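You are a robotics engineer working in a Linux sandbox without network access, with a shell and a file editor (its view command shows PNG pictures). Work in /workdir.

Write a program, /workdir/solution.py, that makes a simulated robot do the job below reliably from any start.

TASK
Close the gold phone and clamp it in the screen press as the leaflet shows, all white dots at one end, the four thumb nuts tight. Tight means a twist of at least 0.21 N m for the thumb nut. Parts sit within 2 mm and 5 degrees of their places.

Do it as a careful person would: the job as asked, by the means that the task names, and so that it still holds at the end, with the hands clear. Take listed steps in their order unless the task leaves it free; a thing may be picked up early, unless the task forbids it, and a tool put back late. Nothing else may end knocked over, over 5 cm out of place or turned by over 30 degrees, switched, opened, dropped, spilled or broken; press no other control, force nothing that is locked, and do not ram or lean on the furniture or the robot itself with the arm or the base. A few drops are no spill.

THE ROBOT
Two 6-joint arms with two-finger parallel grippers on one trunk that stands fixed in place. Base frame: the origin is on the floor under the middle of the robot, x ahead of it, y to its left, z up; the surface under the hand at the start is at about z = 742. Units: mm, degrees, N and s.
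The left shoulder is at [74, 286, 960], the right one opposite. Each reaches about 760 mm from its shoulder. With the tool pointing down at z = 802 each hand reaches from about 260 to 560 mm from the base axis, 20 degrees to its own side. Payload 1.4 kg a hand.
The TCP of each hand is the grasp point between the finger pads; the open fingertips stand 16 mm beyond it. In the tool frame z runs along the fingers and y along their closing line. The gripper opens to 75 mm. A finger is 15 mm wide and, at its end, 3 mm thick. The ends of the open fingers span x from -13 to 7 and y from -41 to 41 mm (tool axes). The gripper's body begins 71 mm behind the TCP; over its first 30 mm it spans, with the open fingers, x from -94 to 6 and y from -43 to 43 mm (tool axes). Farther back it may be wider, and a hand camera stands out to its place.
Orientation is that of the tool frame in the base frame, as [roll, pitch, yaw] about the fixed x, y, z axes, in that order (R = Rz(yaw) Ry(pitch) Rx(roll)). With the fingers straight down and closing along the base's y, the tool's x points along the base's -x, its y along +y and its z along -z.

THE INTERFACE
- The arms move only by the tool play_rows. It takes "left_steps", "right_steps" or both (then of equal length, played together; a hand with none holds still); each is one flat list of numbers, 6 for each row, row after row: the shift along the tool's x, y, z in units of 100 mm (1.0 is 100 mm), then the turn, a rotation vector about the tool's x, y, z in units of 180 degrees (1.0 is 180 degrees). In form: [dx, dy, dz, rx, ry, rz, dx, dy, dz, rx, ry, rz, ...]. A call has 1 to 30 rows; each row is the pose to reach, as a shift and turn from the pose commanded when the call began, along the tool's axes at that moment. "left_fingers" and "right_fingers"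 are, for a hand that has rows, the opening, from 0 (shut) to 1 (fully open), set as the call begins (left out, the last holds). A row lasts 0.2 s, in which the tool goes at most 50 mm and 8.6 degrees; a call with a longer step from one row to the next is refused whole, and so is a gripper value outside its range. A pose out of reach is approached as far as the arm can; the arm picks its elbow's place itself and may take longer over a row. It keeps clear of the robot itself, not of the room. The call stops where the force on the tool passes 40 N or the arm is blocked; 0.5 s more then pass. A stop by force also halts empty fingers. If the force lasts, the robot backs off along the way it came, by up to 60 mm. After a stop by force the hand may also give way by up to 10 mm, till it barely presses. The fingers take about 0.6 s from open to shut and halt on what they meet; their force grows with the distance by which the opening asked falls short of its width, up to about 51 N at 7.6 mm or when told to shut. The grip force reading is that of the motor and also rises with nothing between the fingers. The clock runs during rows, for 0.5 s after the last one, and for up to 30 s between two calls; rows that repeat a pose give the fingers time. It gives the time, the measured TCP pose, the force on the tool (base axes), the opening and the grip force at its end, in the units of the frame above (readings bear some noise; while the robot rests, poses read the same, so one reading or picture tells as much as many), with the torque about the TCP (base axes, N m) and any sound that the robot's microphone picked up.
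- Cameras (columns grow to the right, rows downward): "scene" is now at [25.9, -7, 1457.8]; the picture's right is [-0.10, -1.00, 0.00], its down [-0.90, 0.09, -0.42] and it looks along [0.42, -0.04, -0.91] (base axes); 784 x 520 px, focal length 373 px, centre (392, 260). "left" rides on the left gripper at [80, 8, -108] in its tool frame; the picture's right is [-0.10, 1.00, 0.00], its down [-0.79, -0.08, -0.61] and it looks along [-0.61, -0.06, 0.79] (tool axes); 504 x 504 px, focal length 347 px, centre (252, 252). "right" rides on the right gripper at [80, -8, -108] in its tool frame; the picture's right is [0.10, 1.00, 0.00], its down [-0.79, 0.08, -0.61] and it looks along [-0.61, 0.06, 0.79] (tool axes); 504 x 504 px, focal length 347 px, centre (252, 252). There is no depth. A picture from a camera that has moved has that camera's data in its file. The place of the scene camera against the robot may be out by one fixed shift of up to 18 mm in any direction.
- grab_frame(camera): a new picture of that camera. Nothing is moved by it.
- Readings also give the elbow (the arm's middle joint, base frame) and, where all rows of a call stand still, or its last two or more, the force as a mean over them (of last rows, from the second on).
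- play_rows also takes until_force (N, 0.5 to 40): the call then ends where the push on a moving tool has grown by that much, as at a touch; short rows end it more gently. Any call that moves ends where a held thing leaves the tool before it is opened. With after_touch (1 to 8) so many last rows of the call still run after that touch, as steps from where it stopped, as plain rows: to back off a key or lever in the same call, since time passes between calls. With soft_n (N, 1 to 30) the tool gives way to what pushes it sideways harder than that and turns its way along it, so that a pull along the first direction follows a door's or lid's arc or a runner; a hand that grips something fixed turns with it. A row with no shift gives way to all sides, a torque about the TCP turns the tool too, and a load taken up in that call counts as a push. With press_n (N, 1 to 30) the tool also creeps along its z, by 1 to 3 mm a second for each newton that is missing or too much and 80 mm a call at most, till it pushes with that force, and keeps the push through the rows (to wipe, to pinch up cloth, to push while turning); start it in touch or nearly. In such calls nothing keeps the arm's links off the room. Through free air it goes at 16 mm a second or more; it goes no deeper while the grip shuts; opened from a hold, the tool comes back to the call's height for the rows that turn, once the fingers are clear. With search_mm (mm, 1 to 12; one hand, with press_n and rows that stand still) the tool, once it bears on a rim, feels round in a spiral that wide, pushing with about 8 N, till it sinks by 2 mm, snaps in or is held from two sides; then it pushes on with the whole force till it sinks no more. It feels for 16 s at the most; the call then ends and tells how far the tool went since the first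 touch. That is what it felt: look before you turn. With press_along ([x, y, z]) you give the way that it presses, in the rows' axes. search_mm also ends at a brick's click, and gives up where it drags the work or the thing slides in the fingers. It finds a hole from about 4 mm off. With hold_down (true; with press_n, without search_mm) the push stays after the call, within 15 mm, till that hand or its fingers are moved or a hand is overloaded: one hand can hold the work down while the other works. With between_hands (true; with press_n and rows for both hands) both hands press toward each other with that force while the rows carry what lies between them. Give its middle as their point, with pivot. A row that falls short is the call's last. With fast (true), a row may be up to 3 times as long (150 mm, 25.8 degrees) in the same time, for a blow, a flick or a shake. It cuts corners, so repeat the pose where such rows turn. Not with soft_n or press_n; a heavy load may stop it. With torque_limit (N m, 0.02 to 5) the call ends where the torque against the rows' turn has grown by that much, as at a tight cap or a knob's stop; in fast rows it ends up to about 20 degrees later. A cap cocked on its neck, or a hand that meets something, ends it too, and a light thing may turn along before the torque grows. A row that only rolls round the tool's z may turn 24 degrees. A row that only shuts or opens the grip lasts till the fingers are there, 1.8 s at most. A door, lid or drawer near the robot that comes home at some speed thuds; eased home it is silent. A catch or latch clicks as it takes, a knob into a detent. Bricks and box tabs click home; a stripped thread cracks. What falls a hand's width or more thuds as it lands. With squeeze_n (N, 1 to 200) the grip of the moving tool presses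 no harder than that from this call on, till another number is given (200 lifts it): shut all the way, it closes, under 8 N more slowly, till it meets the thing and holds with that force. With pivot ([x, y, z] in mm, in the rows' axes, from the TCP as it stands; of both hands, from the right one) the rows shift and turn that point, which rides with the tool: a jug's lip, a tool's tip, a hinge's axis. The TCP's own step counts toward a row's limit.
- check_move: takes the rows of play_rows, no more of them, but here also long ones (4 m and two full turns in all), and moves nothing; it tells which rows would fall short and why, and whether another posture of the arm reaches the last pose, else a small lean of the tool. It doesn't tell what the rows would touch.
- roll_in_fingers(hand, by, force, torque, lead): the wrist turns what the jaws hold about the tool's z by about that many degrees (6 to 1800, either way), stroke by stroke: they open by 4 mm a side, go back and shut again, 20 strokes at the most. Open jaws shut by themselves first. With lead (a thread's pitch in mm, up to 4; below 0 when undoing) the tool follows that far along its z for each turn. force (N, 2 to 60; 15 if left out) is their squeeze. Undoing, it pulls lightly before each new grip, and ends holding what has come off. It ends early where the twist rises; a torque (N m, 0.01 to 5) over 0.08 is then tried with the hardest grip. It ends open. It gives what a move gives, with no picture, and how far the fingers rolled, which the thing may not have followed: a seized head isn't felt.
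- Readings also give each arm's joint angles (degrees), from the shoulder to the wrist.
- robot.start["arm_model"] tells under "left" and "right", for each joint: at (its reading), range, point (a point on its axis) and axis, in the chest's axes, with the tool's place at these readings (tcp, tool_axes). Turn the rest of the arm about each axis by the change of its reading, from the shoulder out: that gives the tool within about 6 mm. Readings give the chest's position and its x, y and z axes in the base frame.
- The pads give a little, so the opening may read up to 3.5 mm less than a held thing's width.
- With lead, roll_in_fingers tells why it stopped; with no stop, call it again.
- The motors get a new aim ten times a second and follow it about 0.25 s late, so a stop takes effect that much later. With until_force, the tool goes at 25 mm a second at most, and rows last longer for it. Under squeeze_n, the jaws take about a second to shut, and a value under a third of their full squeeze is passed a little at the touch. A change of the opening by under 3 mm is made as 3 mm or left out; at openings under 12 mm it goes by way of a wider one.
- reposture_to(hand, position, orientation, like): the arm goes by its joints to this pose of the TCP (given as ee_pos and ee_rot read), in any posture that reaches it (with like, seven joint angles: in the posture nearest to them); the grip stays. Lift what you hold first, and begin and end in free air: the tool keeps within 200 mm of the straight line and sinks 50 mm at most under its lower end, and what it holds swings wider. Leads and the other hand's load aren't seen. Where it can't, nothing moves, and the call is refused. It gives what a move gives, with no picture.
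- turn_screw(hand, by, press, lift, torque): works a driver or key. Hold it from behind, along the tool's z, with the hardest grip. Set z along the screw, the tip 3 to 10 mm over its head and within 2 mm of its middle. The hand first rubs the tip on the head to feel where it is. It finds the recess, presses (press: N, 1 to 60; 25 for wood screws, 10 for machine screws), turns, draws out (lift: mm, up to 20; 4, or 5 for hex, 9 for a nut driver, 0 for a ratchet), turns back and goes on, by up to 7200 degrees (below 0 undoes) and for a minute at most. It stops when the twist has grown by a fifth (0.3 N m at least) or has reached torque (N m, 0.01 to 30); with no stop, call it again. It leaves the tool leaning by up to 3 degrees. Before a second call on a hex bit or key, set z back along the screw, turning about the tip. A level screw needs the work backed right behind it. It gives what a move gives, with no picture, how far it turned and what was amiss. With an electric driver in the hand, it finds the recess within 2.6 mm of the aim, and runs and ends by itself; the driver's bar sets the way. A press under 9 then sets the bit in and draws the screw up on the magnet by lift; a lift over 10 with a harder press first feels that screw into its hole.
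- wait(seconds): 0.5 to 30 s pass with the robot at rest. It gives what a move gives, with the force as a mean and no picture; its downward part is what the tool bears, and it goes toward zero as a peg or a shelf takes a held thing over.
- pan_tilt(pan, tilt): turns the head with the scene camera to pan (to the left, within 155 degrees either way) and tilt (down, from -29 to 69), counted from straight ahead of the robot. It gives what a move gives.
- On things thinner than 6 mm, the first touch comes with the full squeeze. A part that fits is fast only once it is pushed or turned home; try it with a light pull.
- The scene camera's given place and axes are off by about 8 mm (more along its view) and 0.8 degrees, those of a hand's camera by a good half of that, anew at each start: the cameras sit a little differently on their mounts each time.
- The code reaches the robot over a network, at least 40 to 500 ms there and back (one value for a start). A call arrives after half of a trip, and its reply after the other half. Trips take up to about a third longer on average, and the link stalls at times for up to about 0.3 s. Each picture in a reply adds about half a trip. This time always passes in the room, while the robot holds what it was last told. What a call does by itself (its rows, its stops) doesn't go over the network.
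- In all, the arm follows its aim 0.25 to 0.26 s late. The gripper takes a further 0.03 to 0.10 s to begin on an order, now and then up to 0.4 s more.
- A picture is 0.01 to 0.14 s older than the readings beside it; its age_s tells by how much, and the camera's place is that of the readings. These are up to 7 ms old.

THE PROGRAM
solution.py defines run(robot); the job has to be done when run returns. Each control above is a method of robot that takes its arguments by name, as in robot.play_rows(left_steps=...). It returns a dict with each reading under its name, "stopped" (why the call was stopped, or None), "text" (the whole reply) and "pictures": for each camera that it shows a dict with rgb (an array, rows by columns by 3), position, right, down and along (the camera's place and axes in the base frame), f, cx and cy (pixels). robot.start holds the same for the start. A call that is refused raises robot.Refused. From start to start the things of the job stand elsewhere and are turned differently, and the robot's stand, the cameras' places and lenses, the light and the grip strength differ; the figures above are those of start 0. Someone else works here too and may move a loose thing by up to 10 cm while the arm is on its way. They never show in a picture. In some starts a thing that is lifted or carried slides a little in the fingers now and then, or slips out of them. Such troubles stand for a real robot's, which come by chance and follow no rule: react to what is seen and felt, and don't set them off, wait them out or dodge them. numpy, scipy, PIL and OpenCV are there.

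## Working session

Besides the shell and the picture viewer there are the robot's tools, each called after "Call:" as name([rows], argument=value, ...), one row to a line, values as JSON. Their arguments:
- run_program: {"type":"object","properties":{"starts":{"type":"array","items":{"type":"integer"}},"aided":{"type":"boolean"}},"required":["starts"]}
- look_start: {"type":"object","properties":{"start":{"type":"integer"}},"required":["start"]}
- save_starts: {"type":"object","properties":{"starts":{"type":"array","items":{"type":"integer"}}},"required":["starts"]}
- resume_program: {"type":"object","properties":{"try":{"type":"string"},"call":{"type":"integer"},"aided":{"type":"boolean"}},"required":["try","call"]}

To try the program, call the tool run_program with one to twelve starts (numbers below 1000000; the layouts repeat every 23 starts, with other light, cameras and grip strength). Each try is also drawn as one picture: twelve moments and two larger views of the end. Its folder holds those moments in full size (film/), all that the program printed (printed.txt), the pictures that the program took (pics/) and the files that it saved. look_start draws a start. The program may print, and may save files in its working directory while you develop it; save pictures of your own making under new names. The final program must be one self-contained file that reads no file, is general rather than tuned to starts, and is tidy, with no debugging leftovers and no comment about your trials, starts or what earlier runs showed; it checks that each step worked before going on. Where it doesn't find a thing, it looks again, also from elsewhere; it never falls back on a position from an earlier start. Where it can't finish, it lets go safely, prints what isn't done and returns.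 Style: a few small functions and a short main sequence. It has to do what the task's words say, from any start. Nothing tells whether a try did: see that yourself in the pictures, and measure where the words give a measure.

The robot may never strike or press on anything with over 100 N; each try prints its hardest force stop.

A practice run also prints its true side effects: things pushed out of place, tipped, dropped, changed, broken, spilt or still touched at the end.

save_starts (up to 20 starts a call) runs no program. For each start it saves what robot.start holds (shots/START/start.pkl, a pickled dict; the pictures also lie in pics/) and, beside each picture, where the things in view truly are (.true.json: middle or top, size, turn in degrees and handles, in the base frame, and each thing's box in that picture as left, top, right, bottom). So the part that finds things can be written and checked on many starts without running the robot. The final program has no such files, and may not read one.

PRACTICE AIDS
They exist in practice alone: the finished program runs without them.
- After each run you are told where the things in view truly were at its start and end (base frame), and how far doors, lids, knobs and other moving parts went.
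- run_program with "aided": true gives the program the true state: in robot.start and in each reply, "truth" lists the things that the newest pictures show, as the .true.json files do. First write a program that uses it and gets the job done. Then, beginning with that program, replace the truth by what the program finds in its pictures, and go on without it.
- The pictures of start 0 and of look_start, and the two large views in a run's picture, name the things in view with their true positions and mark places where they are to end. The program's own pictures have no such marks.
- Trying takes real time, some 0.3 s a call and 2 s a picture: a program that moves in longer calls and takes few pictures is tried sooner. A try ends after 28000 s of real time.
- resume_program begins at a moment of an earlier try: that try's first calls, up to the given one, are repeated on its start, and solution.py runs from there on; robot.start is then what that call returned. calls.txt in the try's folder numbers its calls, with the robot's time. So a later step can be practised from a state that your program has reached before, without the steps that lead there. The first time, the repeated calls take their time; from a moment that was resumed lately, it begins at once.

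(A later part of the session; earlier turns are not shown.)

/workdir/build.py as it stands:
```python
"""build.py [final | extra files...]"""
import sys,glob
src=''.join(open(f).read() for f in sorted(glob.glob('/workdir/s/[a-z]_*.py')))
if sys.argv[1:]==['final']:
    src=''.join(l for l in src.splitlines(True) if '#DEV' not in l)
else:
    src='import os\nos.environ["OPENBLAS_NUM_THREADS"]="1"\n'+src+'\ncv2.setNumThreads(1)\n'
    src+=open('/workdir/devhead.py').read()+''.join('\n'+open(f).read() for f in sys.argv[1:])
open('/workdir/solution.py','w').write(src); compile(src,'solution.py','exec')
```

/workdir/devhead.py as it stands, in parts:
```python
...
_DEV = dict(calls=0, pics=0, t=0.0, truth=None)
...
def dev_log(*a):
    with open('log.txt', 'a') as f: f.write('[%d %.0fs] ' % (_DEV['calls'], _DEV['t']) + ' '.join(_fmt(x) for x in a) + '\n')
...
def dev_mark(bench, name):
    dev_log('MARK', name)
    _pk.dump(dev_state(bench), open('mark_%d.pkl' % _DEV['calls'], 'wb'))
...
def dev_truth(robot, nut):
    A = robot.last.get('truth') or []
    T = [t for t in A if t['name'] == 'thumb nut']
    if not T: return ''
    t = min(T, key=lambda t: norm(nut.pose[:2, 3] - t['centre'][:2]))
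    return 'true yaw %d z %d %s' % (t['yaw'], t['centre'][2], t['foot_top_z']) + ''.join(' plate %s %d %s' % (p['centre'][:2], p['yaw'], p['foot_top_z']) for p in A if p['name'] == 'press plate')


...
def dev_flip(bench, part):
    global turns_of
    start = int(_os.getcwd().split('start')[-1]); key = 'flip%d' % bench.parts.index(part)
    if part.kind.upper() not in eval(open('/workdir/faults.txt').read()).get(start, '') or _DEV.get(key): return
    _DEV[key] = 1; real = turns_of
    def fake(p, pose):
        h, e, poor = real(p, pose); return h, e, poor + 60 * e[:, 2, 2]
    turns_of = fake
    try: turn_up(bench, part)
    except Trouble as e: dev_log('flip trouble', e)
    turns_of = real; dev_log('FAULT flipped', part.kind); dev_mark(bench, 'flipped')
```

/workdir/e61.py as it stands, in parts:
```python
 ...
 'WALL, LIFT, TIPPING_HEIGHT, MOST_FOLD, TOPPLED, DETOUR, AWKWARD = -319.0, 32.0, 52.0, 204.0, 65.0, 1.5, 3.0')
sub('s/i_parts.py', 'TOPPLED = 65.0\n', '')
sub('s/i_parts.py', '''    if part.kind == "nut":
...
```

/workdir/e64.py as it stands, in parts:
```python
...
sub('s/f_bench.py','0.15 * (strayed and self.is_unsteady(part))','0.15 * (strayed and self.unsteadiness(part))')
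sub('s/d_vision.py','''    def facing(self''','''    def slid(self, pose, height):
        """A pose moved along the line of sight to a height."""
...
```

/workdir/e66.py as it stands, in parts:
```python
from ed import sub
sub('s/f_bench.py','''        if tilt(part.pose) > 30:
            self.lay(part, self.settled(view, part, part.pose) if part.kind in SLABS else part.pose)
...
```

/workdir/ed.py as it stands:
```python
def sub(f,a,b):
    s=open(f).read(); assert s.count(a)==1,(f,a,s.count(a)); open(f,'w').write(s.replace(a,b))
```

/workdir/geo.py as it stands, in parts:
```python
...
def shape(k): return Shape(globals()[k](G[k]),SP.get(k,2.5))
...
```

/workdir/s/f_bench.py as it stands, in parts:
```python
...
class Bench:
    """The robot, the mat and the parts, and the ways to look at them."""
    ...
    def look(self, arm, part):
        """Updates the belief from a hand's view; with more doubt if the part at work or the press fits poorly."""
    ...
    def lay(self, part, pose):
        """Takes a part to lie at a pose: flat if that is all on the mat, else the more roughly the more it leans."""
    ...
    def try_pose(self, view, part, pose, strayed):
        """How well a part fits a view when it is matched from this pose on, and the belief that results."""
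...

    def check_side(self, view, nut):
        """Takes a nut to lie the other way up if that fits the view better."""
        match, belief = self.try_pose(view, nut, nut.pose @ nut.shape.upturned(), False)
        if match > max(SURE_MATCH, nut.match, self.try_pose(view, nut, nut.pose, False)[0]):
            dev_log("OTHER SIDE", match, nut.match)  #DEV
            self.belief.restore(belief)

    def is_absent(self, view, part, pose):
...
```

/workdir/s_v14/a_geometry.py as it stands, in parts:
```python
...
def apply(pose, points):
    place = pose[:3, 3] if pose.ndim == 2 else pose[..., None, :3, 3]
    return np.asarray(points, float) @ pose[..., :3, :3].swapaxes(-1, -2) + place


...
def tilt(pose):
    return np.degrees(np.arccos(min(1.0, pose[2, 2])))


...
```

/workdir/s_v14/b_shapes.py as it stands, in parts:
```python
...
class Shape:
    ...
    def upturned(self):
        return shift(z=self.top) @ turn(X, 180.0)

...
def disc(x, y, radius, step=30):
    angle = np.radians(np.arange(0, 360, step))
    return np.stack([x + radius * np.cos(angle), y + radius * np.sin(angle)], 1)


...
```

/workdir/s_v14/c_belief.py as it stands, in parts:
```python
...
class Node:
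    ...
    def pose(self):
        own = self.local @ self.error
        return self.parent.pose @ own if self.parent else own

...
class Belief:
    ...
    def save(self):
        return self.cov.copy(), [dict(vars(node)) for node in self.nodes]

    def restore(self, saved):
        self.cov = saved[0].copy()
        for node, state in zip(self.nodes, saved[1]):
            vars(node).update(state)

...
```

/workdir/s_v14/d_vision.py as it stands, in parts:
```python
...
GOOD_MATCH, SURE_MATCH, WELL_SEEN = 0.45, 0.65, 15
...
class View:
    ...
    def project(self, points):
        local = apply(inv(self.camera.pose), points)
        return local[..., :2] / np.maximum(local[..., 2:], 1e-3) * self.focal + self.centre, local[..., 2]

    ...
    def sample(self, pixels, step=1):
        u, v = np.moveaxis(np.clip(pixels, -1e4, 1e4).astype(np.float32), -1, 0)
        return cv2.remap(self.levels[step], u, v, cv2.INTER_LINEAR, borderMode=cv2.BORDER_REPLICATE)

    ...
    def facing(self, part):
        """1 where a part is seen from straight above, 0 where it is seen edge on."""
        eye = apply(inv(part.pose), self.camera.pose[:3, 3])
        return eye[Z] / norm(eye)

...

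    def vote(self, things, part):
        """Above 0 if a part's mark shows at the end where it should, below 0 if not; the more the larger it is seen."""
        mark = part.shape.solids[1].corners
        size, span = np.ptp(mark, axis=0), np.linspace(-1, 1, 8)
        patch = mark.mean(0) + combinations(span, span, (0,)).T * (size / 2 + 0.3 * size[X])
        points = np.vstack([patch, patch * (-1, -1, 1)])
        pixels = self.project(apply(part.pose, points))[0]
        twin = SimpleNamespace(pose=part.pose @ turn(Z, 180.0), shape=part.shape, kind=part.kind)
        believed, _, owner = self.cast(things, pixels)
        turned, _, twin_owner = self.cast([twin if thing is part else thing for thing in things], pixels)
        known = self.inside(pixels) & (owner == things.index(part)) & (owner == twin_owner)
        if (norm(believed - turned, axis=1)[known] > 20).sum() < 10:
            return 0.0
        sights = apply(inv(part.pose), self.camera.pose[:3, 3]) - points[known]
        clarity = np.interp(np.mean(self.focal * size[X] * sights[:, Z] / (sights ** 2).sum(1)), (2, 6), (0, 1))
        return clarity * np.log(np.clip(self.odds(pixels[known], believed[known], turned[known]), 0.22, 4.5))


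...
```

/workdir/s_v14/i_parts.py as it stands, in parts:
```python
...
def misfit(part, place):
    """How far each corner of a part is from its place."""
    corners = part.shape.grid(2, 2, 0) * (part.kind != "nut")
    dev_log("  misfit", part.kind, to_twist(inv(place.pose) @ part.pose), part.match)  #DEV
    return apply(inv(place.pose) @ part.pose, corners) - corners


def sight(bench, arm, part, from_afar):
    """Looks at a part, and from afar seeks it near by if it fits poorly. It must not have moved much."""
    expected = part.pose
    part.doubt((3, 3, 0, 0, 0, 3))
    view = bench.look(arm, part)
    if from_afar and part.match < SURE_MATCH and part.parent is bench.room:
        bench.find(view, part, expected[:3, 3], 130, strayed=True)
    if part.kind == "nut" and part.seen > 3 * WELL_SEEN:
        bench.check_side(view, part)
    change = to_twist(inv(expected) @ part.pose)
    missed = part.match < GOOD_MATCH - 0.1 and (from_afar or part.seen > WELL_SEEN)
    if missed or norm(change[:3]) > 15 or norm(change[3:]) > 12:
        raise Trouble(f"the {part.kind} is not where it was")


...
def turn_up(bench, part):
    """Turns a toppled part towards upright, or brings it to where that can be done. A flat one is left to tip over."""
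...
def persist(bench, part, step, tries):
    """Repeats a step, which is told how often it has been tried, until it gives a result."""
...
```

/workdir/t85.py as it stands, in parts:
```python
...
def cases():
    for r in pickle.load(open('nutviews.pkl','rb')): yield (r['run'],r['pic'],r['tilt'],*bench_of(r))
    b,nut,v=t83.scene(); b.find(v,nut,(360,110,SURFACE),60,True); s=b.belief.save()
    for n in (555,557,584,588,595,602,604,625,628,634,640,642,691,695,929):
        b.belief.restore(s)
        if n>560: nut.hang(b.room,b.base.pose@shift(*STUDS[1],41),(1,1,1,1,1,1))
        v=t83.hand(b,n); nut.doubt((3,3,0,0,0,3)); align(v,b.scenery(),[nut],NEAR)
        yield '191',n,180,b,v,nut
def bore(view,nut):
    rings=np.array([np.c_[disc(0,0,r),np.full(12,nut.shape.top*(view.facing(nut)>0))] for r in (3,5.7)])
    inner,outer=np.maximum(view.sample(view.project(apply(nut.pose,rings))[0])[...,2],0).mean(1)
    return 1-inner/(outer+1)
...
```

```bash
cd /workdir && cp -r s s_v15 && cat > e67.py <<'EOF'
from ed import sub
sub('s/d_vision.py','''    def vote(self, things, part):''','''    def bore(self, nut):
        """From 0 to 1: how much less yellow there is where a lying nut's bore should show than round it."""
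        end = np.full(12, nut.shape.top * (self.facing(nut) > 0))
        rings = self.project(apply(nut.pose, [np.c_[disc(0, 0, radius), end] for radius in (3, 5.7)]))[0]
        inner, outer = np.maximum(self.sample(rings)[..., 2], 0).mean(1)
        return max(0.0, 1 - inner / (outer + 1)) * abs(nut.pose[Z, Z])

    def vote(self, things, part):''')
sub('s/f_bench.py','''    def check_side(self, view, nut):
        """Takes a nut to lie the other way up if that fits the view better."""
        match, belief = self.try_pose(view, nut, nut.pose @ nut.shape.upturned(), False)
        if match > max(SURE_MATCH, nut.match, self.try_pose(view, nut, nut.pose, False)[0]):
            dev_log("OTHER SIDE", match, nut.match)  #DEV
            self.belief.restore(belief)
''','''    def check_side(self, view, part):
        """Takes a nut to lie the other way up if that fits the view better, above all at its bore."""
        if part.kind != "nut" or part.seen < 3 * WELL_SEEN:
            return
        before, merits = self.belief.save(), []
        for match, belief in [self.try_pose(view, part, part.pose @ side, False)
                              for side in (np.eye(4), part.shape.upturned())]:
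            self.belief.restore(belief)
            merits.append(match + 1.5 * view.bore(part))
        dev_log("  sides" if match < SURE_MATCH or merits[1] < merits[0] + 0.05 else "OTHER SIDE", *merits, match, view.facing(part))  #DEV
        if match < SURE_MATCH or merits[1] < merits[0] + 0.05:
            self.belief.restore(before)
''')
sub('s/i_parts.py','''    if part.kind == "nut" and part.seen > 3 * WELL_SEEN:
        bench.check_side(view, part)
''','''    bench.check_side(view, part)
''')
sub('s/i_parts.py','''    bench.look(arm, part)
    off = misfit(part, bench.place)
    dev_mark''','''    bench.check_side(bench.look(arm, part), part)
    off = misfit(part, bench.place)
    dev_mark''')
EOF
python3 e67.py; cat > t86.py <<'EOF'
"""check_side from the right and from the wrong belief"""
from t85 import *
import collections
C=collections.Counter()
for run,pic,t,b,v,nut in cases():
    if abs(t-90)<30: kind='rim'; right=lambda z=nut.pose[:3,2]: nut.pose[:3,2]@z>0
    else: kind='flipped' if t>90 else 'upright'; right=lambda: abs(tilt(nut.pose)-t)<90
    s=b.belief.save()
    for rep in range(2):
        b.belief.restore(s)
        if rep: b.belief.restore(b.try_pose(v,nut,nut.pose@nut.shape.upturned(),False)[1])
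        was,m,f=right(),nut.match,v.facing(nut); b.check_side(v,nut); now=right()
        C[kind,'from right' if was else 'from wrong','ends right' if now else 'ends wrong']+=1
        if not now and (was or kind!='upright'): print(run,pic,kind,was,'match %.2f facing %.2f seen %.0f'%(m,f,nut.seen))
for k in sorted(C): print(k,C[k])
EOF
python3 t86.py 2>&1 | tail -40; grep -n "def misfit" -A6 s/i_parts.py; grep -n "def plan_turn" -B32 -A32 s/g_plan.py
```

```text
030_start6 98 flipped False match 1.00 facing 1.00 seen 56
035_start51 106 rim True match 0.79 facing -0.82 seen 66
035_start51 106 rim False match 0.88 facing 0.84 seen 66
035_start51 108 rim False match 0.69 facing -0.93 seen 78
061_start148 145 flipped False match 1.00 facing 1.00 seen 56
061_start148 150 rim False match 0.33 facing 0.32 seen 56
('flipped', 'from right', 'ends right') 27
('flipped', 'from wrong', 'ends right') 25
('flipped', 'from wrong', 'ends wrong') 2
('rim', 'from right', 'ends right') 12
('rim', 'from right', 'ends wrong') 1
('rim', 'from wrong', 'ends right') 10
('rim', 'from wrong', 'ends wrong') 3
('upright', 'from right', 'ends right') 263
('upright', 'from wrong', 'ends right') 254
('upright', 'from wrong', 'ends wrong') 9
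29:def misfit(part, place):
30-    """How far each corner of a part is from its place."""
31-    corners = part.shape.grid(2, 2, 0) * (part.kind != "nut")
32-    dev_log("  misfit", part.kind, to_twist(inv(place.pose) @ part.pose), part.match)  #DEV
33-    return apply(inv(place.pose) @ part.pose, corners) - corners
34-
35-
210-
211-def efforts(bench, part, poses, spare):
212-    """How awkward it is to hold a part, by pose, arm and hold, with the fingers open by `spare` more than it needs."""
213-    holds, poor = holds_on(part)
214-    width = max(width_in(part, hold) for hold in holds)
215-    return np.stack([strain(arm, obstacles(bench, arm, part), poses[:, None] @ holds, width + spare)
216-                     for arm in bench.arms], 1) + poor / 2
217-
218-
219-def least_effort(bench, part):
220-    return efforts(bench, part, part.pose[None], 10).min()
221-
222-
223-def plan_transfer(bench, part, parent, places, tried):
224-    """Arm, hold, parent and place for the next move of a part: one of its places, or a spot for a better hold."""
225-    holds, taking = holds_on(part)[0], efforts(bench, part, part.pose[None], 10)
226-    for arm, hold in tried:
227-        taking[0, bench.arms.index(arm)] += 0.2 * (norm((holds - hold)[:, :3, :3], axis=(1, 2)) < 0.7)
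228-    placing = efforts(bench, part, parent.pose @ places, 4) * (1 if part.kind == "nut" else 3)
229-    stops, costs = places, taking + placing + 10 * (is_aslant(part) and parent is not bench.room)
230-    if costs.min() > taking.min() + placing.min() + DETOUR or not np.isfinite(costs.min()):
231-        spots = free_spots(bench, part)
232-        there = efforts(bench, part, spots, 14)
233-        onward = np.minimum((there + placing.min(0)).min((1, 2)), there.min((1, 2)) + placing.min() + 3 * DETOUR)
234-        stops, costs = np.vstack([stops, spots]), np.vstack([costs, taking + there + onward[:, None, None] + DETOUR])
235-    if not np.isfinite(costs.min()):
236-        raise Trouble(f"the {part.kind} cannot be brought to its place")
237-    stop, arm, hold = np.unravel_index(costs.argmin(), costs.shape)
238-    dev_log("plan", part.kind, bench.arms[arm].side, "direct" if stop < len(places) else "via", "off %.0f az %.0f lean %.0f" % (holds[hold][0, 3], heading(holds[hold]), 180 - tilt(holds[hold])), taking.min(), placing.min(), costs.min(), bench.arms[arm].solve(part.pose @ holds[hold]).round(), bench.arms[arm].solve((parent.pose if stop < len(places) else np.eye(4)) @ stops[stop] @ holds[hold]).round())  #DEV
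239-    return bench.arms[arm], holds[hold], parent if stop < len(places) else bench.room, stops[stop]
240-
241-
242:def plan_turn(bench, part):
243-    """Arm, hold, tool pose over the spot, and spot for the next move of a toppled part, if there is one."""
244-    holds, ends, poor = turns_of(part, part.pose)
245-    opening = width_in(part, np.eye(4)) + 12
246-    cost = np.array([strain(arm, obstacles(bench, arm, part), part.pose @ holds, opening) + poor for arm in bench.arms])
247-    for side, k in zip(*np.unravel_index(cost.argsort(None)[:(cost < 55).sum()], cost.shape)):
248-        arm, release, (later, _, useless) = bench.arms[side], ends[k] @ holds[k], turns_of(part, ends[k])
249-        spot = spot_for(bench, arm, part, release, ends[k] @ later[useless.argmin()] if tilt(ends[k]) > 78 else release)
250-        if spot is not None:
251-            dev_log("turn up", arm.side, tilt(part.pose), 180 - tilt(part.pose @ holds[k]), tilt(ends[k]), cost[side, k] - poor[k], poor[k])  #DEV
252-            return arm, holds[k], release, spot
253-    return None
254-
255-
256-def pushes_on(part):
257-    """Points just outside a part's outline, the shifts of a fingertip from there, and how each moves the part."""
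258-    side, along, slant, length, gap = combinations(range(0, 360, 90), (-0.7, 0, 0.7), range(-40, 41, 20),
259-                                                   (25, 45), (12, 20))
260-    outward, sideways = np.moveaxis(turn(Z, side)[:, :3, :2], -1, 0)
261-    level = levelled(part.pose, apply(part.pose, part.shape.foot(part.pose, 2, 2))[:, Z].mean() - 2)
262-    points = apply(level, (outward + along[:, None] * sideways) * (*part.shape.half, 0))
263-    ways = -(level @ turn(Z, side + slant))[:, :3, 0]
264-    levers, moves = points - level[:3, 3], ways * length[:, None]
265-    spin = np.cross(levers, moves)[:, 2] / ((levers ** 2).sum(1) + 0.35 * (part.shape.half ** 2).sum())
266-    motions = shift(*(points + moves).T) @ turn(Z, np.degrees(spin)) @ shift(*-points.T)
267-    return points - gap[:, None] * ways, moves + (gap[:, None] - 2) * ways, motions
268-
269-
270-def pointing(bearing):
271-    """Poses of the shut hand, leaning out along about this bearing, with its lowest corner at the origin."""
272-    azimuth, lean, roll = combinations(range(-24, 25, 12), (15, 35, 47, 54, 61), (-90, -65, -40, 0, 40, 65, 90))
273-    hands = turn(Z, bearing + azimuth) @ turn(Y, 180 - lean) @ turn(Z, roll)
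274-    tips = apply(hands, combinations((7, -5), (2, -2), (16,)).T)
```

```bash
cd /workdir; cat > x11.py <<'EOF'

_real_check = Bench.check_side
def _check(self, view, part):
    if _DEV.get('blind') is not None and self.parts.index(part) == _DEV['blind']:
        if part.parent is self.room: return
        _DEV['blind'] = None
    _real_check(self, view, part)
Bench.check_side = _check

def dev_flip(bench, part):
    global turns_of
    k = bench.parts.index(part); start = int(_os.getcwd().split('start')[-1])
    if k not in (7, 9) or _DEV.get('flip%d' % k): return
    _DEV['flip%d' % k] = 1; real = turns_of
    def fake(p, pose):
        over = p.shape.upturned(); h, e, poor = real(p, pose @ over); return over @ h, e @ over, poor
    turns_of = fake
    def step(count):
        if tilt(part.pose) < 165: turn_up(bench, part)
        return tilt(part.pose) > 165
    try: persist(bench, part, step, 5)
    except Trouble as e: dev_log('flip trouble', e)
    turns_of = real; dev_log('FAULT flipped', part.kind, tilt(part.pose), dev_truth(bench.robot, part))
    if tilt(part.pose) > 165:
        bench.lay(part, part.pose @ part.shape.upturned())
        if k == 9: _DEV['blind'] = k
    dev_mark(bench, 'flipped')

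_real_leaflet = leaflet
def leaflet(bench):
    return _real_leaflet(bench)[:-2]
EOF
python3 build.py x11.py; sed -n 180,210p s/g_plan.py; cat limit.txt
```

```text
    points, middle = part.shape.samples[:, :3], pose @ shift(z=0.6 * part.shape.top)
    tips = max(apply(pose, points)[:, Z].min(), middle[Z, 3] - part.shape.top / 2)
    holds = inv(pose) @ levelled(middle, tips) @ leaning_holds(0.0, 0.0, azimuth, before)
    ends = leaning_holds(0.0, 0.0, 0.0, after) @ inv(holds)
    ends = shift(z=np.where(after < -40, TIPPING_HEIGHT, -apply(ends, points)[..., Z].min(1))) @ ends
    closing = np.abs(holds[:, :3, Y])
    squareness = np.maximum(closing.max(1), nut * norm(closing[:, :2], axis=1))
    width = np.array([width_in(part, hold) for hold in holds])
    return holds, ends, 600 * (1 - squareness) - 30 * ends[:, Z, Z] + np.where(width < FULL_OPENING, width / 8, np.inf)


def free_spots(bench, part, count=90):
    """Poses on the mat with room round the part."""
    x, y, angle = combinations(np.arange(-160, 161, 16), np.arange(-260, 261, 20), np.arange(0, 360, 15))
    spots = shift(x, y, 0) @ turn(Z, angle)
    outline = part.shape.grid(9, 5, 1)
    spots = bench.mat.pose @ spots[(np.abs(apply(spots, outline))[..., :2] < bench.mat.shape.half - 4).all((1, 2))]
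    spots = np.random.default_rng(len(spots)).permutation(spots)[:5000]
    gap = clearance(part_blocks(bench, part, roomy=True), apply(spots, outline), 0)
    return spots[np.argsort(-np.minimum(gap, 22), kind="stable")[:min(count, (gap > 8).sum())]]


def spot_for(bench, arm, part, release, next_hold):
    """The free spot, if any, at which a part is most easily let go and taken again."""
    spots, opening = free_spots(bench, part, 600), width_in(part, np.eye(4)) + 14
    poses = spots[:, None] @ [release, shift(z=LIFT) @ release, next_hold]
    costs = strain(arm, obstacles(bench, arm, part, roomy=True), poses, opening, 25)
    cost = np.minimum(costs, (np.inf, np.inf, 10)).sum(1)
    return spots[cost.argmin()] if np.isfinite(cost).any() else None


3000
```

Call:
run_program(starts=[191,180,192,178,195,190], aided=true)

```text
start 191: the program ran to its end; ended at 1595 s after 894 calls; force stops 0; side effects: none; picture: runs/069_start191/film.png
truly, at the start (base frame, mm): screen press base middle [425.0, 54.0, 770.0], turned -45.0 degrees; pressing pad middle [230.0, 88.0, 744.0], turned -45.0 degrees; open gold phone middle [624.0, 2.0, 745.0], turned 46.0 degrees; small logic board middle [510.0, -215.0, 744.0], turned -72.0 degrees; narrow silver battery middle [483.0, -124.0, 744.0], turned 11.0 degrees; small phone screen middle [678.0, -51.0, 751.0], turned 44.0 degrees; pressing pad middle [390.0, -86.0, 744.0], turned 150.0 degrees; press plate middle [365.0, 229.0, 756.0], turned 43.0 degrees; thumb nut middle [455.0, -170.0, 749.0], turned -93.0 degrees; thumb nut middle [533.0, -62.0, 749.0], turned 110.0 degrees; thumb nut middle [636.0, -181.0, 747.0], turned 84.0 degrees; thumb nut middle [271.0, 150.0, 749.0], turned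 -117.0 degrees; tablet main board middle [187.0, 293.0, 751.0], turned -45.0 degrees; tablet battery middle [290.0, 339.0, 745.0], turned -45.0 degrees; tablet battery middle [233.0, 396.0, 745.0], turned -45.0 degrees
truly, at the end (base frame, mm): screen press base middle [425.0, 54.0, 770.0], turned -45.0 degrees; press plate middle [425.0, 55.0, 791.0], turned -45.0 degrees; thumb nut middle [343.0, 74.0, 792.0], turned -80.0 degrees; thumb nut middle [508.0, 35.0, 792.0], turned 25.0 degrees; thumb nut middle [444.0, -28.0, 792.0], turned 157.0 degrees; thumb nut middle [407.0, 137.0, 792.0], turned 115.0 degrees; tablet battery middle [233.0, 396.0, 745.0], turned -45.0 degrees; tablet main board middle [187.0, 293.0, 751.0], turned -45.0 degrees; tablet battery middle [290.0, 339.0, 745.0], turned -45.0 degrees; open tablet middle [92.0, 502.0, 755.0], turned -45.0 degrees; tablet leaflet middle [254.0, 664.0, 873.0], turned -45.0 degrees

start 180: the program ran to its end; ended at 1499 s after 876 calls; force stops 0; side effects: none; picture: runs/069_start180/film.png
truly, at the start (base frame, mm): screen press base middle [463.0, 196.0, 770.0], turned 143.0 degrees; pressing pad middle [208.0, 180.0, 744.0], turned -47.0 degrees; open gold phone middle [594.0, 116.0, 745.0], turned 44.0 degrees; small logic board middle [506.0, -94.0, 744.0], turned 79.0 degrees; narrow silver battery middle [434.0, -26.0, 744.0], turned 161.0 degrees; small phone screen middle [643.0, 54.0, 751.0], turned 45.0 degrees; pressing pad middle [360.0, 80.0, 744.0], turned -173.0 degrees; press plate middle [341.0, 330.0, 756.0], turned 49.0 degrees; thumb nut middle [457.0, 30.0, 749.0], turned -124.0 degrees; thumb nut middle [503.0, 2.0, 749.0], turned -143.0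 degrees; thumb nut middle [578.0, -22.0, 749.0], turned 152.0 degrees; thumb nut middle [249.0, 240.0, 749.0], turned -109.0 degrees; tablet battery middle [255.0, 445.0, 745.0], turned -45.0 degrees; press leaflet middle [581.0, 404.0, 873.0], turned -44.0 degrees; tablet main board middle [152.0, 400.0, 751.0], turned -45.0 degrees
truly, at the end (base frame, mm): screen press base middle [463.0, 196.0, 770.0], turned 143.0 degrees; press plate middle [462.0, 196.0, 791.0], turned 143.0 degrees; thumb nut middle [378.0, 204.0, 792.0], turned -57.0 degrees; thumb nut middle [547.0, 188.0, 792.0], turned -98.0 degrees; thumb nut middle [433.0, 276.0, 792.0], turned -179.0 degrees; thumb nut middle [492.0, 117.0, 792.0], turned -18.0 degrees; tablet main board middle [152.0, 400.0, 751.0], turned -45.0 degrees; tablet battery middle [255.0, 445.0, 745.0], turned -45.0 degrees; tablet battery middle [198.0, 502.0, 745.0], turned -45.0 degrees; open tablet middle [57.0, 608.0, 755.0], turned -45.0 degrees; tablet speaker middle [-67.0, 527.0, 745.0], turned -45.0 degrees; tablet leaflet middle [218.0, 770.0, 873.0], turned -45.0 degrees; press leaflet middle [581.0, 404.0, 873.0], turned -44.0 degrees

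start 192: the program ran to its end; ended at 1219 s after 739 calls; force stops 0; side effects: none; picture: runs/069_start192/film.png
truly, at the start (base frame, mm): screen press base middle [428.0, 255.0, 770.0], turned -56.0 degrees; pressing pad middle [357.0, 147.0, 744.0], turned -48.0 degrees; open gold phone middle [544.0, 153.0, 745.0], turned 38.0 degrees; small logic board middle [457.0, -118.0, 744.0], turned 22.0 degrees; narrow silver battery middle [350.0, 9.0, 744.0], turned 62.0 degrees; small phone screen middle [609.0, 92.0, 751.0], turned 45.0 degrees; pressing pad middle [269.0, 120.0, 744.0], turned -45.0 degrees; press plate middle [295.0, 384.0, 756.0], turned 46.0 degrees; thumb nut middle [466.0, 69.0, 749.0], turned -64.0 degrees; thumb nut middle [415.0, -29.0, 749.0], turned -167.0 degrees; thumb nut middle [467.0, 0.0, 749.0], turned -146.0 degrees; thumb nut middle [212.0, 239.0, 749.0], turned 91.0 degrees; tablet battery middle [219.0, 481.0, 745.0], turned -45.0 degrees; press leaflet middle [671.0, 364.0, 873.0], turned -45.0 degrees
truly, at the end (base frame, mm): screen press base middle [428.0, 255.0, 770.0], turned -56.0 degrees; press plate middle [427.0, 255.0, 791.0], turned 124.0 degrees; thumb nut middle [425.0, 340.0, 792.0], turned 153.0 degrees; thumb nut middle [505.0, 221.0, 792.0], turned -162.0 degrees; thumb nut middle [351.0, 290.0, 792.0], turned 45.0 degrees; thumb nut middle [431.0, 171.0, 792.0], turned -60.0 degrees; tablet battery middle [219.0, 481.0, 745.0], turned -45.0 degrees; tablet battery middle [163.0, 537.0, 745.0], turned -45.0 degrees; antenna block middle [-60.0, 520.0, 745.0], turned -45.0 degrees; open tablet middle [21.0, 643.0, 755.0], turned -45.0 degrees; small camera middle [-113.0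, 481.0, 745.0], turned -45.0 degrees; tablet speaker middle [-103.0, 562.0, 745.0], turned -45.0 degrees; tablet leaflet middle [183.0, 805.0, 873.0], turned -45.0 degrees

start 178: the program ran to its end; ended at 1367 s after 834 calls; force stops 0; side effects: none; picture: runs/069_start178/film.png
truly, at the start (base frame, mm): screen press base middle [493.0, 228.0, 770.0], turned -43.0 degrees; pressing pad middle [269.0, 192.0, 744.0], turned -40.0 degrees; open gold phone middle [618.0, 155.0, 745.0], turned 48.0 degrees; small logic board middle [434.0, 56.0, 744.0], turned -23.0 degrees; narrow silver battery middle [562.0, -43.0, 744.0], turned 151.0 degrees; small phone screen middle [682.0, 81.0, 751.0], turned 45.0 degrees; pressing pad middle [385.0, 128.0, 744.0], turned 41.0 degrees; press plate middle [398.0, 381.0, 756.0], turned -130.0 degrees; thumb nut middle [447.0, -11.0, 749.0], turned 46.0 degrees; thumb nut middle [528.0, 66.0, 749.0], turned -37.0 degrees; thumb nut middle [505.0, 4.0, 749.0], turned 146.0 degrees; thumb nut middle [260.0, 317.0, 749.0], turned -166.0 degrees; tablet main board middle [187.0, 435.0, 751.0], turned -45.0 degrees; tablet battery middle [290.0, 481.0, 745.0], turned -45.0 degrees; tablet battery middle [233.0, 537.0, 745.0], turned -45.0 degrees; press leaflet middle [696.0, 395.0, 873.0], turned -45.0 degrees
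truly, at the end (base frame, mm): screen press base middle [493.0, 228.0, 770.0], turned -43.0 degrees; pressing pad middle [493.0, 228.0, 760.0], turned -43.0 degrees; press plate middle [492.0, 227.0, 791.0], turned -43.0 degrees; thumb nut middle [576.0, 212.0, 792.0], turned 139.0 degrees; thumb nut middle [515.0, 146.0, 792.0], turned -18.0 degrees; thumb nut middle [471.0, 310.0, 792.0], turned 2.0 degrees; thumb nut middle [410.0, 244.0, 792.0], turned -172.0 degrees; tablet main board middle [187.0, 435.0, 751.0], turned -45.0 degrees; tablet battery middle [290.0, 481.0, 745.0], turned -45.0 degrees; tablet battery middle [233.0, 537.0, 745.0], turned -45.0 degrees; open tablet middle [92.0, 643.0, 755.0], turned -45.0 degrees; tablet leaflet middle [254.0, 805.0, 873.0], turned -45.0 degrees

start 195: the program ran to its end; ended at 1469 s after 901 calls; force stops 0; side effects: none; picture: runs/069_start195/film.png
truly, at the start (base frame, mm): screen press base middle [494.0, 177.0, 770.0], turned -46.0 degrees; pressing pad middle [229.0, 161.0, 744.0], turned -41.0 degrees; open gold phone middle [619.0, 70.0, 745.0], turned 49.0 degrees; small logic board middle [537.0, -143.0, 744.0], turned 17.0 degrees; narrow silver battery middle [444.0, -35.0, 744.0], turned -38.0 degrees; small phone screen middle [674.0, 12.0, 751.0], turned 44.0 degrees; pressing pad middle [352.0, 44.0, 744.0], turned -115.0 degrees; press plate middle [368.0, 307.0, 756.0], turned 45.0 degrees; thumb nut middle [530.0, -2.0, 749.0], turned 47.0 degrees; thumb nut middle [496.0, -99.0, 749.0], turned -145.0 degrees; thumb nut middle [599.0, -62.0, 749.0], turned 158.0 degrees; thumb nut middle [309.0, 186.0, 749.0], turned -26.0 degrees; tablet main board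 middle [187.0, 364.0, 751.0], turned -45.0 degrees; tablet battery middle [290.0, 410.0, 745.0], turned -45.0 degrees; tablet battery middle [233.0, 467.0, 745.0], turned -45.0 degrees
truly, at the end (base frame, mm): screen press base middle [494.0, 177.0, 770.0], turned -46.0 degrees; pressing pad middle [493.0, 178.0, 760.0], turned -46.0 degrees; press plate middle [494.0, 177.0, 791.0], turned 135.0 degrees; thumb nut middle [576.0, 157.0, 792.0], turned 67.0 degrees; thumb nut middle [476.0, 260.0, 792.0], turned -91.0 degrees; thumb nut middle [411.0, 198.0, 792.0], turned -148.0 degrees; thumb nut middle [512.0, 94.0, 792.0], turned -21.0 degrees; tablet main board middle [187.0, 364.0, 751.0], turned -45.0 degrees; tablet battery middle [233.0, 467.0, 745.0], turned -45.0 degrees; tablet battery middle [290.0, 410.0, 745.0], turned -45.0 degrees; open tablet middle [92.0, 573.0, 755.0], turned -45.0 degrees; tablet leaflet middle [254.0, 734.0, 873.0], turned -45.0 degrees

start 190: the program ran to its end; ended at 1417 s after 806 calls; force stops 0; side effects: none; picture: runs/069_start190/film.png
truly, at the start (base frame, mm): screen press base middle [450.0, 239.0, 770.0], turned 56.0 degrees; pressing pad middle [230.0, 230.0, 744.0], turned -45.0 degrees; open gold phone middle [617.0, 145.0, 745.0], turned 39.0 degrees; small logic board middle [691.0, 13.0, 743.0], turned -119.0 degrees; narrow silver battery middle [518.0, 101.0, 744.0], turned -52.0 degrees; small phone screen middle [674.0, 86.0, 751.0], turned 43.0 degrees; pressing pad middle [339.0, 120.0, 744.0], turned -45.0 degrees; press plate middle [368.0, 375.0, 756.0], turned 45.0 degrees; thumb nut middle [450.0, 74.0, 749.0], turned 98.0 degrees; thumb nut middle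 [537.0, 5.0, 749.0], turned 69.0 degrees; thumb nut middle [504.0, -41.0, 749.0], turned -158.0 degrees; thumb nut middle [258.0, 299.0, 749.0], turned -87.0 degrees; tablet battery middle [290.0, 481.0, 745.0], turned -45.0 degrees; tablet main board middle [187.0, 435.0, 751.0], turned -45.0 degrees; tablet battery middle [233.0, 537.0, 745.0], turned -45.0 degrees; press leaflet middle [687.0, 376.0, 873.0], turned -44.0 degrees
truly, at the end (base frame, mm): screen press base middle [450.0, 239.0, 770.0], turned 56.0 degrees; pressing pad middle [450.0, 239.0, 760.0], turned 56.0 degrees; press plate middle [451.0, 239.0, 791.0], turned 56.0 degrees; thumb nut middle [452.0, 324.0, 792.0], turned -82.0 degrees; thumb nut middle [447.0, 154.0, 792.0], turned 73.0 degrees; thumb nut middle [372.0, 204.0, 792.0], turned -148.0 degrees; thumb nut middle [527.0, 274.0, 792.0], turned -44.0 degrees; tablet main board middle [187.0, 435.0, 751.0], turned -45.0 degrees; tablet battery middle [290.0, 481.0, 745.0], turned -45.0 degrees; tablet battery middle [233.0, 537.0, 745.0], turned -45.0 degrees; open tablet middle [92.0, 643.0, 755.0], turned -45.0 degrees; tablet leaflet middle [254.0, 805.0, 873.0], turned -45.0 degrees
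```

```bash
cd /workdir && grep -h "FAULT\|OTHER SIDE\|flip trouble\|TROUBLE" runs/069_*/log.txt | head -60; ls; cat faults.txt
```

```text
[249 388s] TROUBLE the left arm: stopped in row 3 (left hand): the held thing left the tool; the commanded pose is now the measured one
[403 613s] FAULT flipped nut 165.34 true yaw 98 z 749 [742.0, 757.0] plate [492.0, 227.0] -43 [777.0, 805.0]
[407 622s] OTHER SIDE 1.52 1.86 0.94 -0.94
[407 622s] TROUBLE the nut is not where it was
[627 1011s] FAULT flipped nut 165.07 true yaw 8 z 749 [742.0, 757.0] plate [492.0, 227.0] -43 [777.0, 805.0]
[656 1051s] OTHER SIDE 1.10 1.94 0.80 -0.79
[122 208s] TROUBLE the left arm: stopped in row 4 (left hand): the held thing left the tool; the commanded pose is now the measured one
[356 581s] TROUBLE the nut is not where it was
[359 586s] FAULT flipped nut 177.29 true yaw -80 z 749 [742.0, 757.0] plate [462.0, 196.0] 143 [777.0, 805.0]
[362 591s] OTHER SIDE 1.64 1.92 0.90 -0.94
[362 591s] TROUBLE the nut is not where it was
[375 612s] TROUBLE the left arm has no free way
[570 986s] FAULT flipped nut 166.37 
[646 1084s] TROUBLE the nut does not go down
[700 1160s] OTHER SIDE 1.35 1.99 0.75 -0.87
[199 342s] TROUBLE the battery is not where it was
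[391 646s] FAULT flipped nut 167.63 
[395 656s] OTHER SIDE 1.47 1.71 0.94 -0.94
[395 656s] TROUBLE the nut is not where it was
[588 1024s] TROUBLE the nut is not where it was
[591 1029s] FAULT flipped nut 179.06 true yaw 84 z 749 [742.0, 757.0] plate [451.0, 239.0] 56 [777.0, 805.0]
[618 1068s] OTHER SIDE 1.37 2.00 0.84 -0.80
[123 226s] TROUBLE the board is not where it was
[391 653s] FAULT flipped nut 167.46 true yaw 53 z 749 [742.0, 757.0] plate [426.0, 55.0] -45 [777.0, 805.0]
[395 663s] OTHER SIDE 1.34 1.72 0.90 -0.82
[395 663s] TROUBLE the nut is not where it was
[650 1142s] TROUBLE the nut is not where it was
[653 1148s] FAULT flipped nut 178.85 true yaw -113 z 749 [742.0, 757.0] plate [425.0, 55.0] -45 [777.0, 805.0]
[687 1204s] OTHER SIDE 1.51 2.09 0.85 -0.86
[327 484s] FAULT flipped nut 167.67 true yaw 67 z 749 [742.0, 757.0] plate [428.0, 255.0] 124 [777.0, 805.0]
[330 489s] OTHER SIDE 1.45 1.82 0.96 -0.95
[330 489s] TROUBLE the nut is not where it was
[535 857s] TROUBLE the nut is not where it was
[538 862s] FAULT flipped nut 178.37 true yaw -125 z 749 [742.0, 757.0] plate [428.0, 255.0] 124 [777.0, 805.0]
[566 899s] OTHER SIDE 0.97 1.98 0.73 -0.88
[282 438s] TROUBLE the plate is not where it was
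[346 533s] TROUBLE the nut is not where it was
[369 568s] FAULT flipped nut 172.21 true yaw -114 z 749 [742.0, 757.0] plate [494.0, 178.0] 135 [777.0, 805.0]
[372 572s] OTHER SIDE 1.32 1.86 0.89 -0.85
[372 572s] TROUBLE the nut is not where it was
[605 994s] FAULT flipped nut 165.64 
[609 1003s] TROUBLE the nut has to be taken another way
[667 1076s] TROUBLE the nut does not go down
[680 1094s] TROUBLE the left arm has no free way
[683 1098s] TROUBLE the left arm has no free way
[686 1103s] TROUBLE the left arm has no free way
[717 1145s] OTHER SIDE 1.45 2.09 0.85 -0.88
G.json
a.txt
att.py
b.txt
ba.py
ba0.pkl
bias.py
build.py
d2.py
dev.py
devhead.py
drops.py
e1.py
e10.py
e2.py
e3.py
e4.py
e5.py
e6.py
e61.py
e62.py
e63.py
e64.py
e65.py
e66.py
e67.py
e9.py
ed.py
errdata.py
faults.txt
fin.py
final_v1.py
final_v2.py
final_v3.py
final_v4.py
final_v5.py
final_v6.py
fit.py
fl.sh
geo.py
h0.pkl
h1.pkl
h2.pkl
jj.py
lg.sh
limit.txt
mats.pkl
mont.py
nplot.py
nutturns.py
nutviews.pkl
ny.py
o0.txt
o1.txt
o2.txt
p2.py
pics
pv.py
r1.py
r2.py
r3.py
refit.py
resume.txt
rev0.pkl
rev1.pkl
rp.py
runs
s
s_v1
s_v10
s_v11
s_v12
s_v13
s_v14
s_v15
s_v2
s_v3
s_v4
s_v5
s_v6
s_v7
s_v8
s_v9
shots
sides.pkl
slips.py
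solution.py
src
start0
sv.py
t1.py
t10.py
t11.py
t12.py
t13.py
t14.py
t15.py
t16.py
t17.py
t18.py
t19.py
t2.py
t20.py
t21.py
t22.py
t23.py
t24.py
t25.py
t26.py
t27.py
t28.py
t29.py
t3.py
t30.py
t31.py
t32.py
t33.npy
t33.py
t34.py
t35.py
t36.py
t37.py
t38.py
t39.py
t4.py
t40.py
t41.py
t42.py
t43.py
t44.py
t45.py
t46.py
t47.py
t48.py
t49.py
t5.py
t50.py
t51.py
t52.py
t53.py
t54.py
t55.py
t56.py
t57.py
t58.py
t59.py
t6.py
t60.py
t61.py
t62.py
t63.py
t64.py
t65.py
t66.py
t67.py
t68.py
t69.py
t7.py
t70.py
t71.py
t72.py
t73.py
t74.py
t75.py
t76.py
t77.py
t78.py
t79.py
t8.py
t80.py
t81.py
t82.py
t83.py
t84.py
t85.py
t86.py
t9.py
tab.py
tr.py
trk.py
tt.py
tw.sh
x1.py
x10.py
x11.py
x2.py
x3.py
x4.py
x5.py
x6.py
x7.py
x8.py
x9.py
zoom.py
{}
```

```bash
cd /workdir && python3 build.py final && awk 'length>120' solution.py | head; grep -n "DEV\|dev_\|truth\|open(" solution.py | head; wc -l solution.py; python3 -m pyflakes solution.py 2>&1 | head; cp solution.py final_v7.py; rm -rf s_v16; cp -r s s_v16; diff final_v6.py final_v7.py
```

```text
1925 solution.py
python3.13: No module named pyflakes
437a438,444
>     def bore(self, nut):
>         """From 0 to 1: how much less yellow there is where a lying nut's bore should show than round it."""
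>         end = np.full(12, nut.shape.top * (self.facing(nut) > 0))
>         rings = self.project(apply(nut.pose, [np.c_[disc(0, 0, radius), end] for radius in (3, 5.7)]))[0]
>         inner, outer = np.maximum(self.sample(rings)[..., 2], 0).mean(1)
>         return max(0.0, 1 - inner / (outer + 1)) * abs(nut.pose[Z, Z])
> 
973,976c980,986
<     def check_side(self, view, nut):
<         """Takes a nut to lie the other way up if that fits the view better."""
<         match, belief = self.try_pose(view, nut, nut.pose @ nut.shape.upturned(), False)
<         if match > max(SURE_MATCH, nut.match, self.try_pose(view, nut, nut.pose, False)[0]):
---
>     def check_side(self, view, part):
>         """Takes a nut to lie the other way up if that fits the view better, above all at its bore."""
>         if part.kind != "nut" or part.seen < 3 * WELL_SEEN:
>             return
>         before, merits = self.belief.save(), []
>         for match, belief in [self.try_pose(view, part, part.pose @ side, False)
>                               for side in (np.eye(4), part.shape.upturned())]:
977a988,990
>             merits.append(match + 1.5 * view.bore(part))
>         if match < SURE_MATCH or merits[1] < merits[0] + 0.05:
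>             self.belief.restore(before)
1487,1488c1500
<     if part.kind == "nut" and part.seen > 3 * WELL_SEEN:
<         bench.check_side(view, part)
---
>     bench.check_side(view, part)
1677c1689
<     bench.look(arm, part)
---
>     bench.check_side(bench.look(arm, part), part)
```

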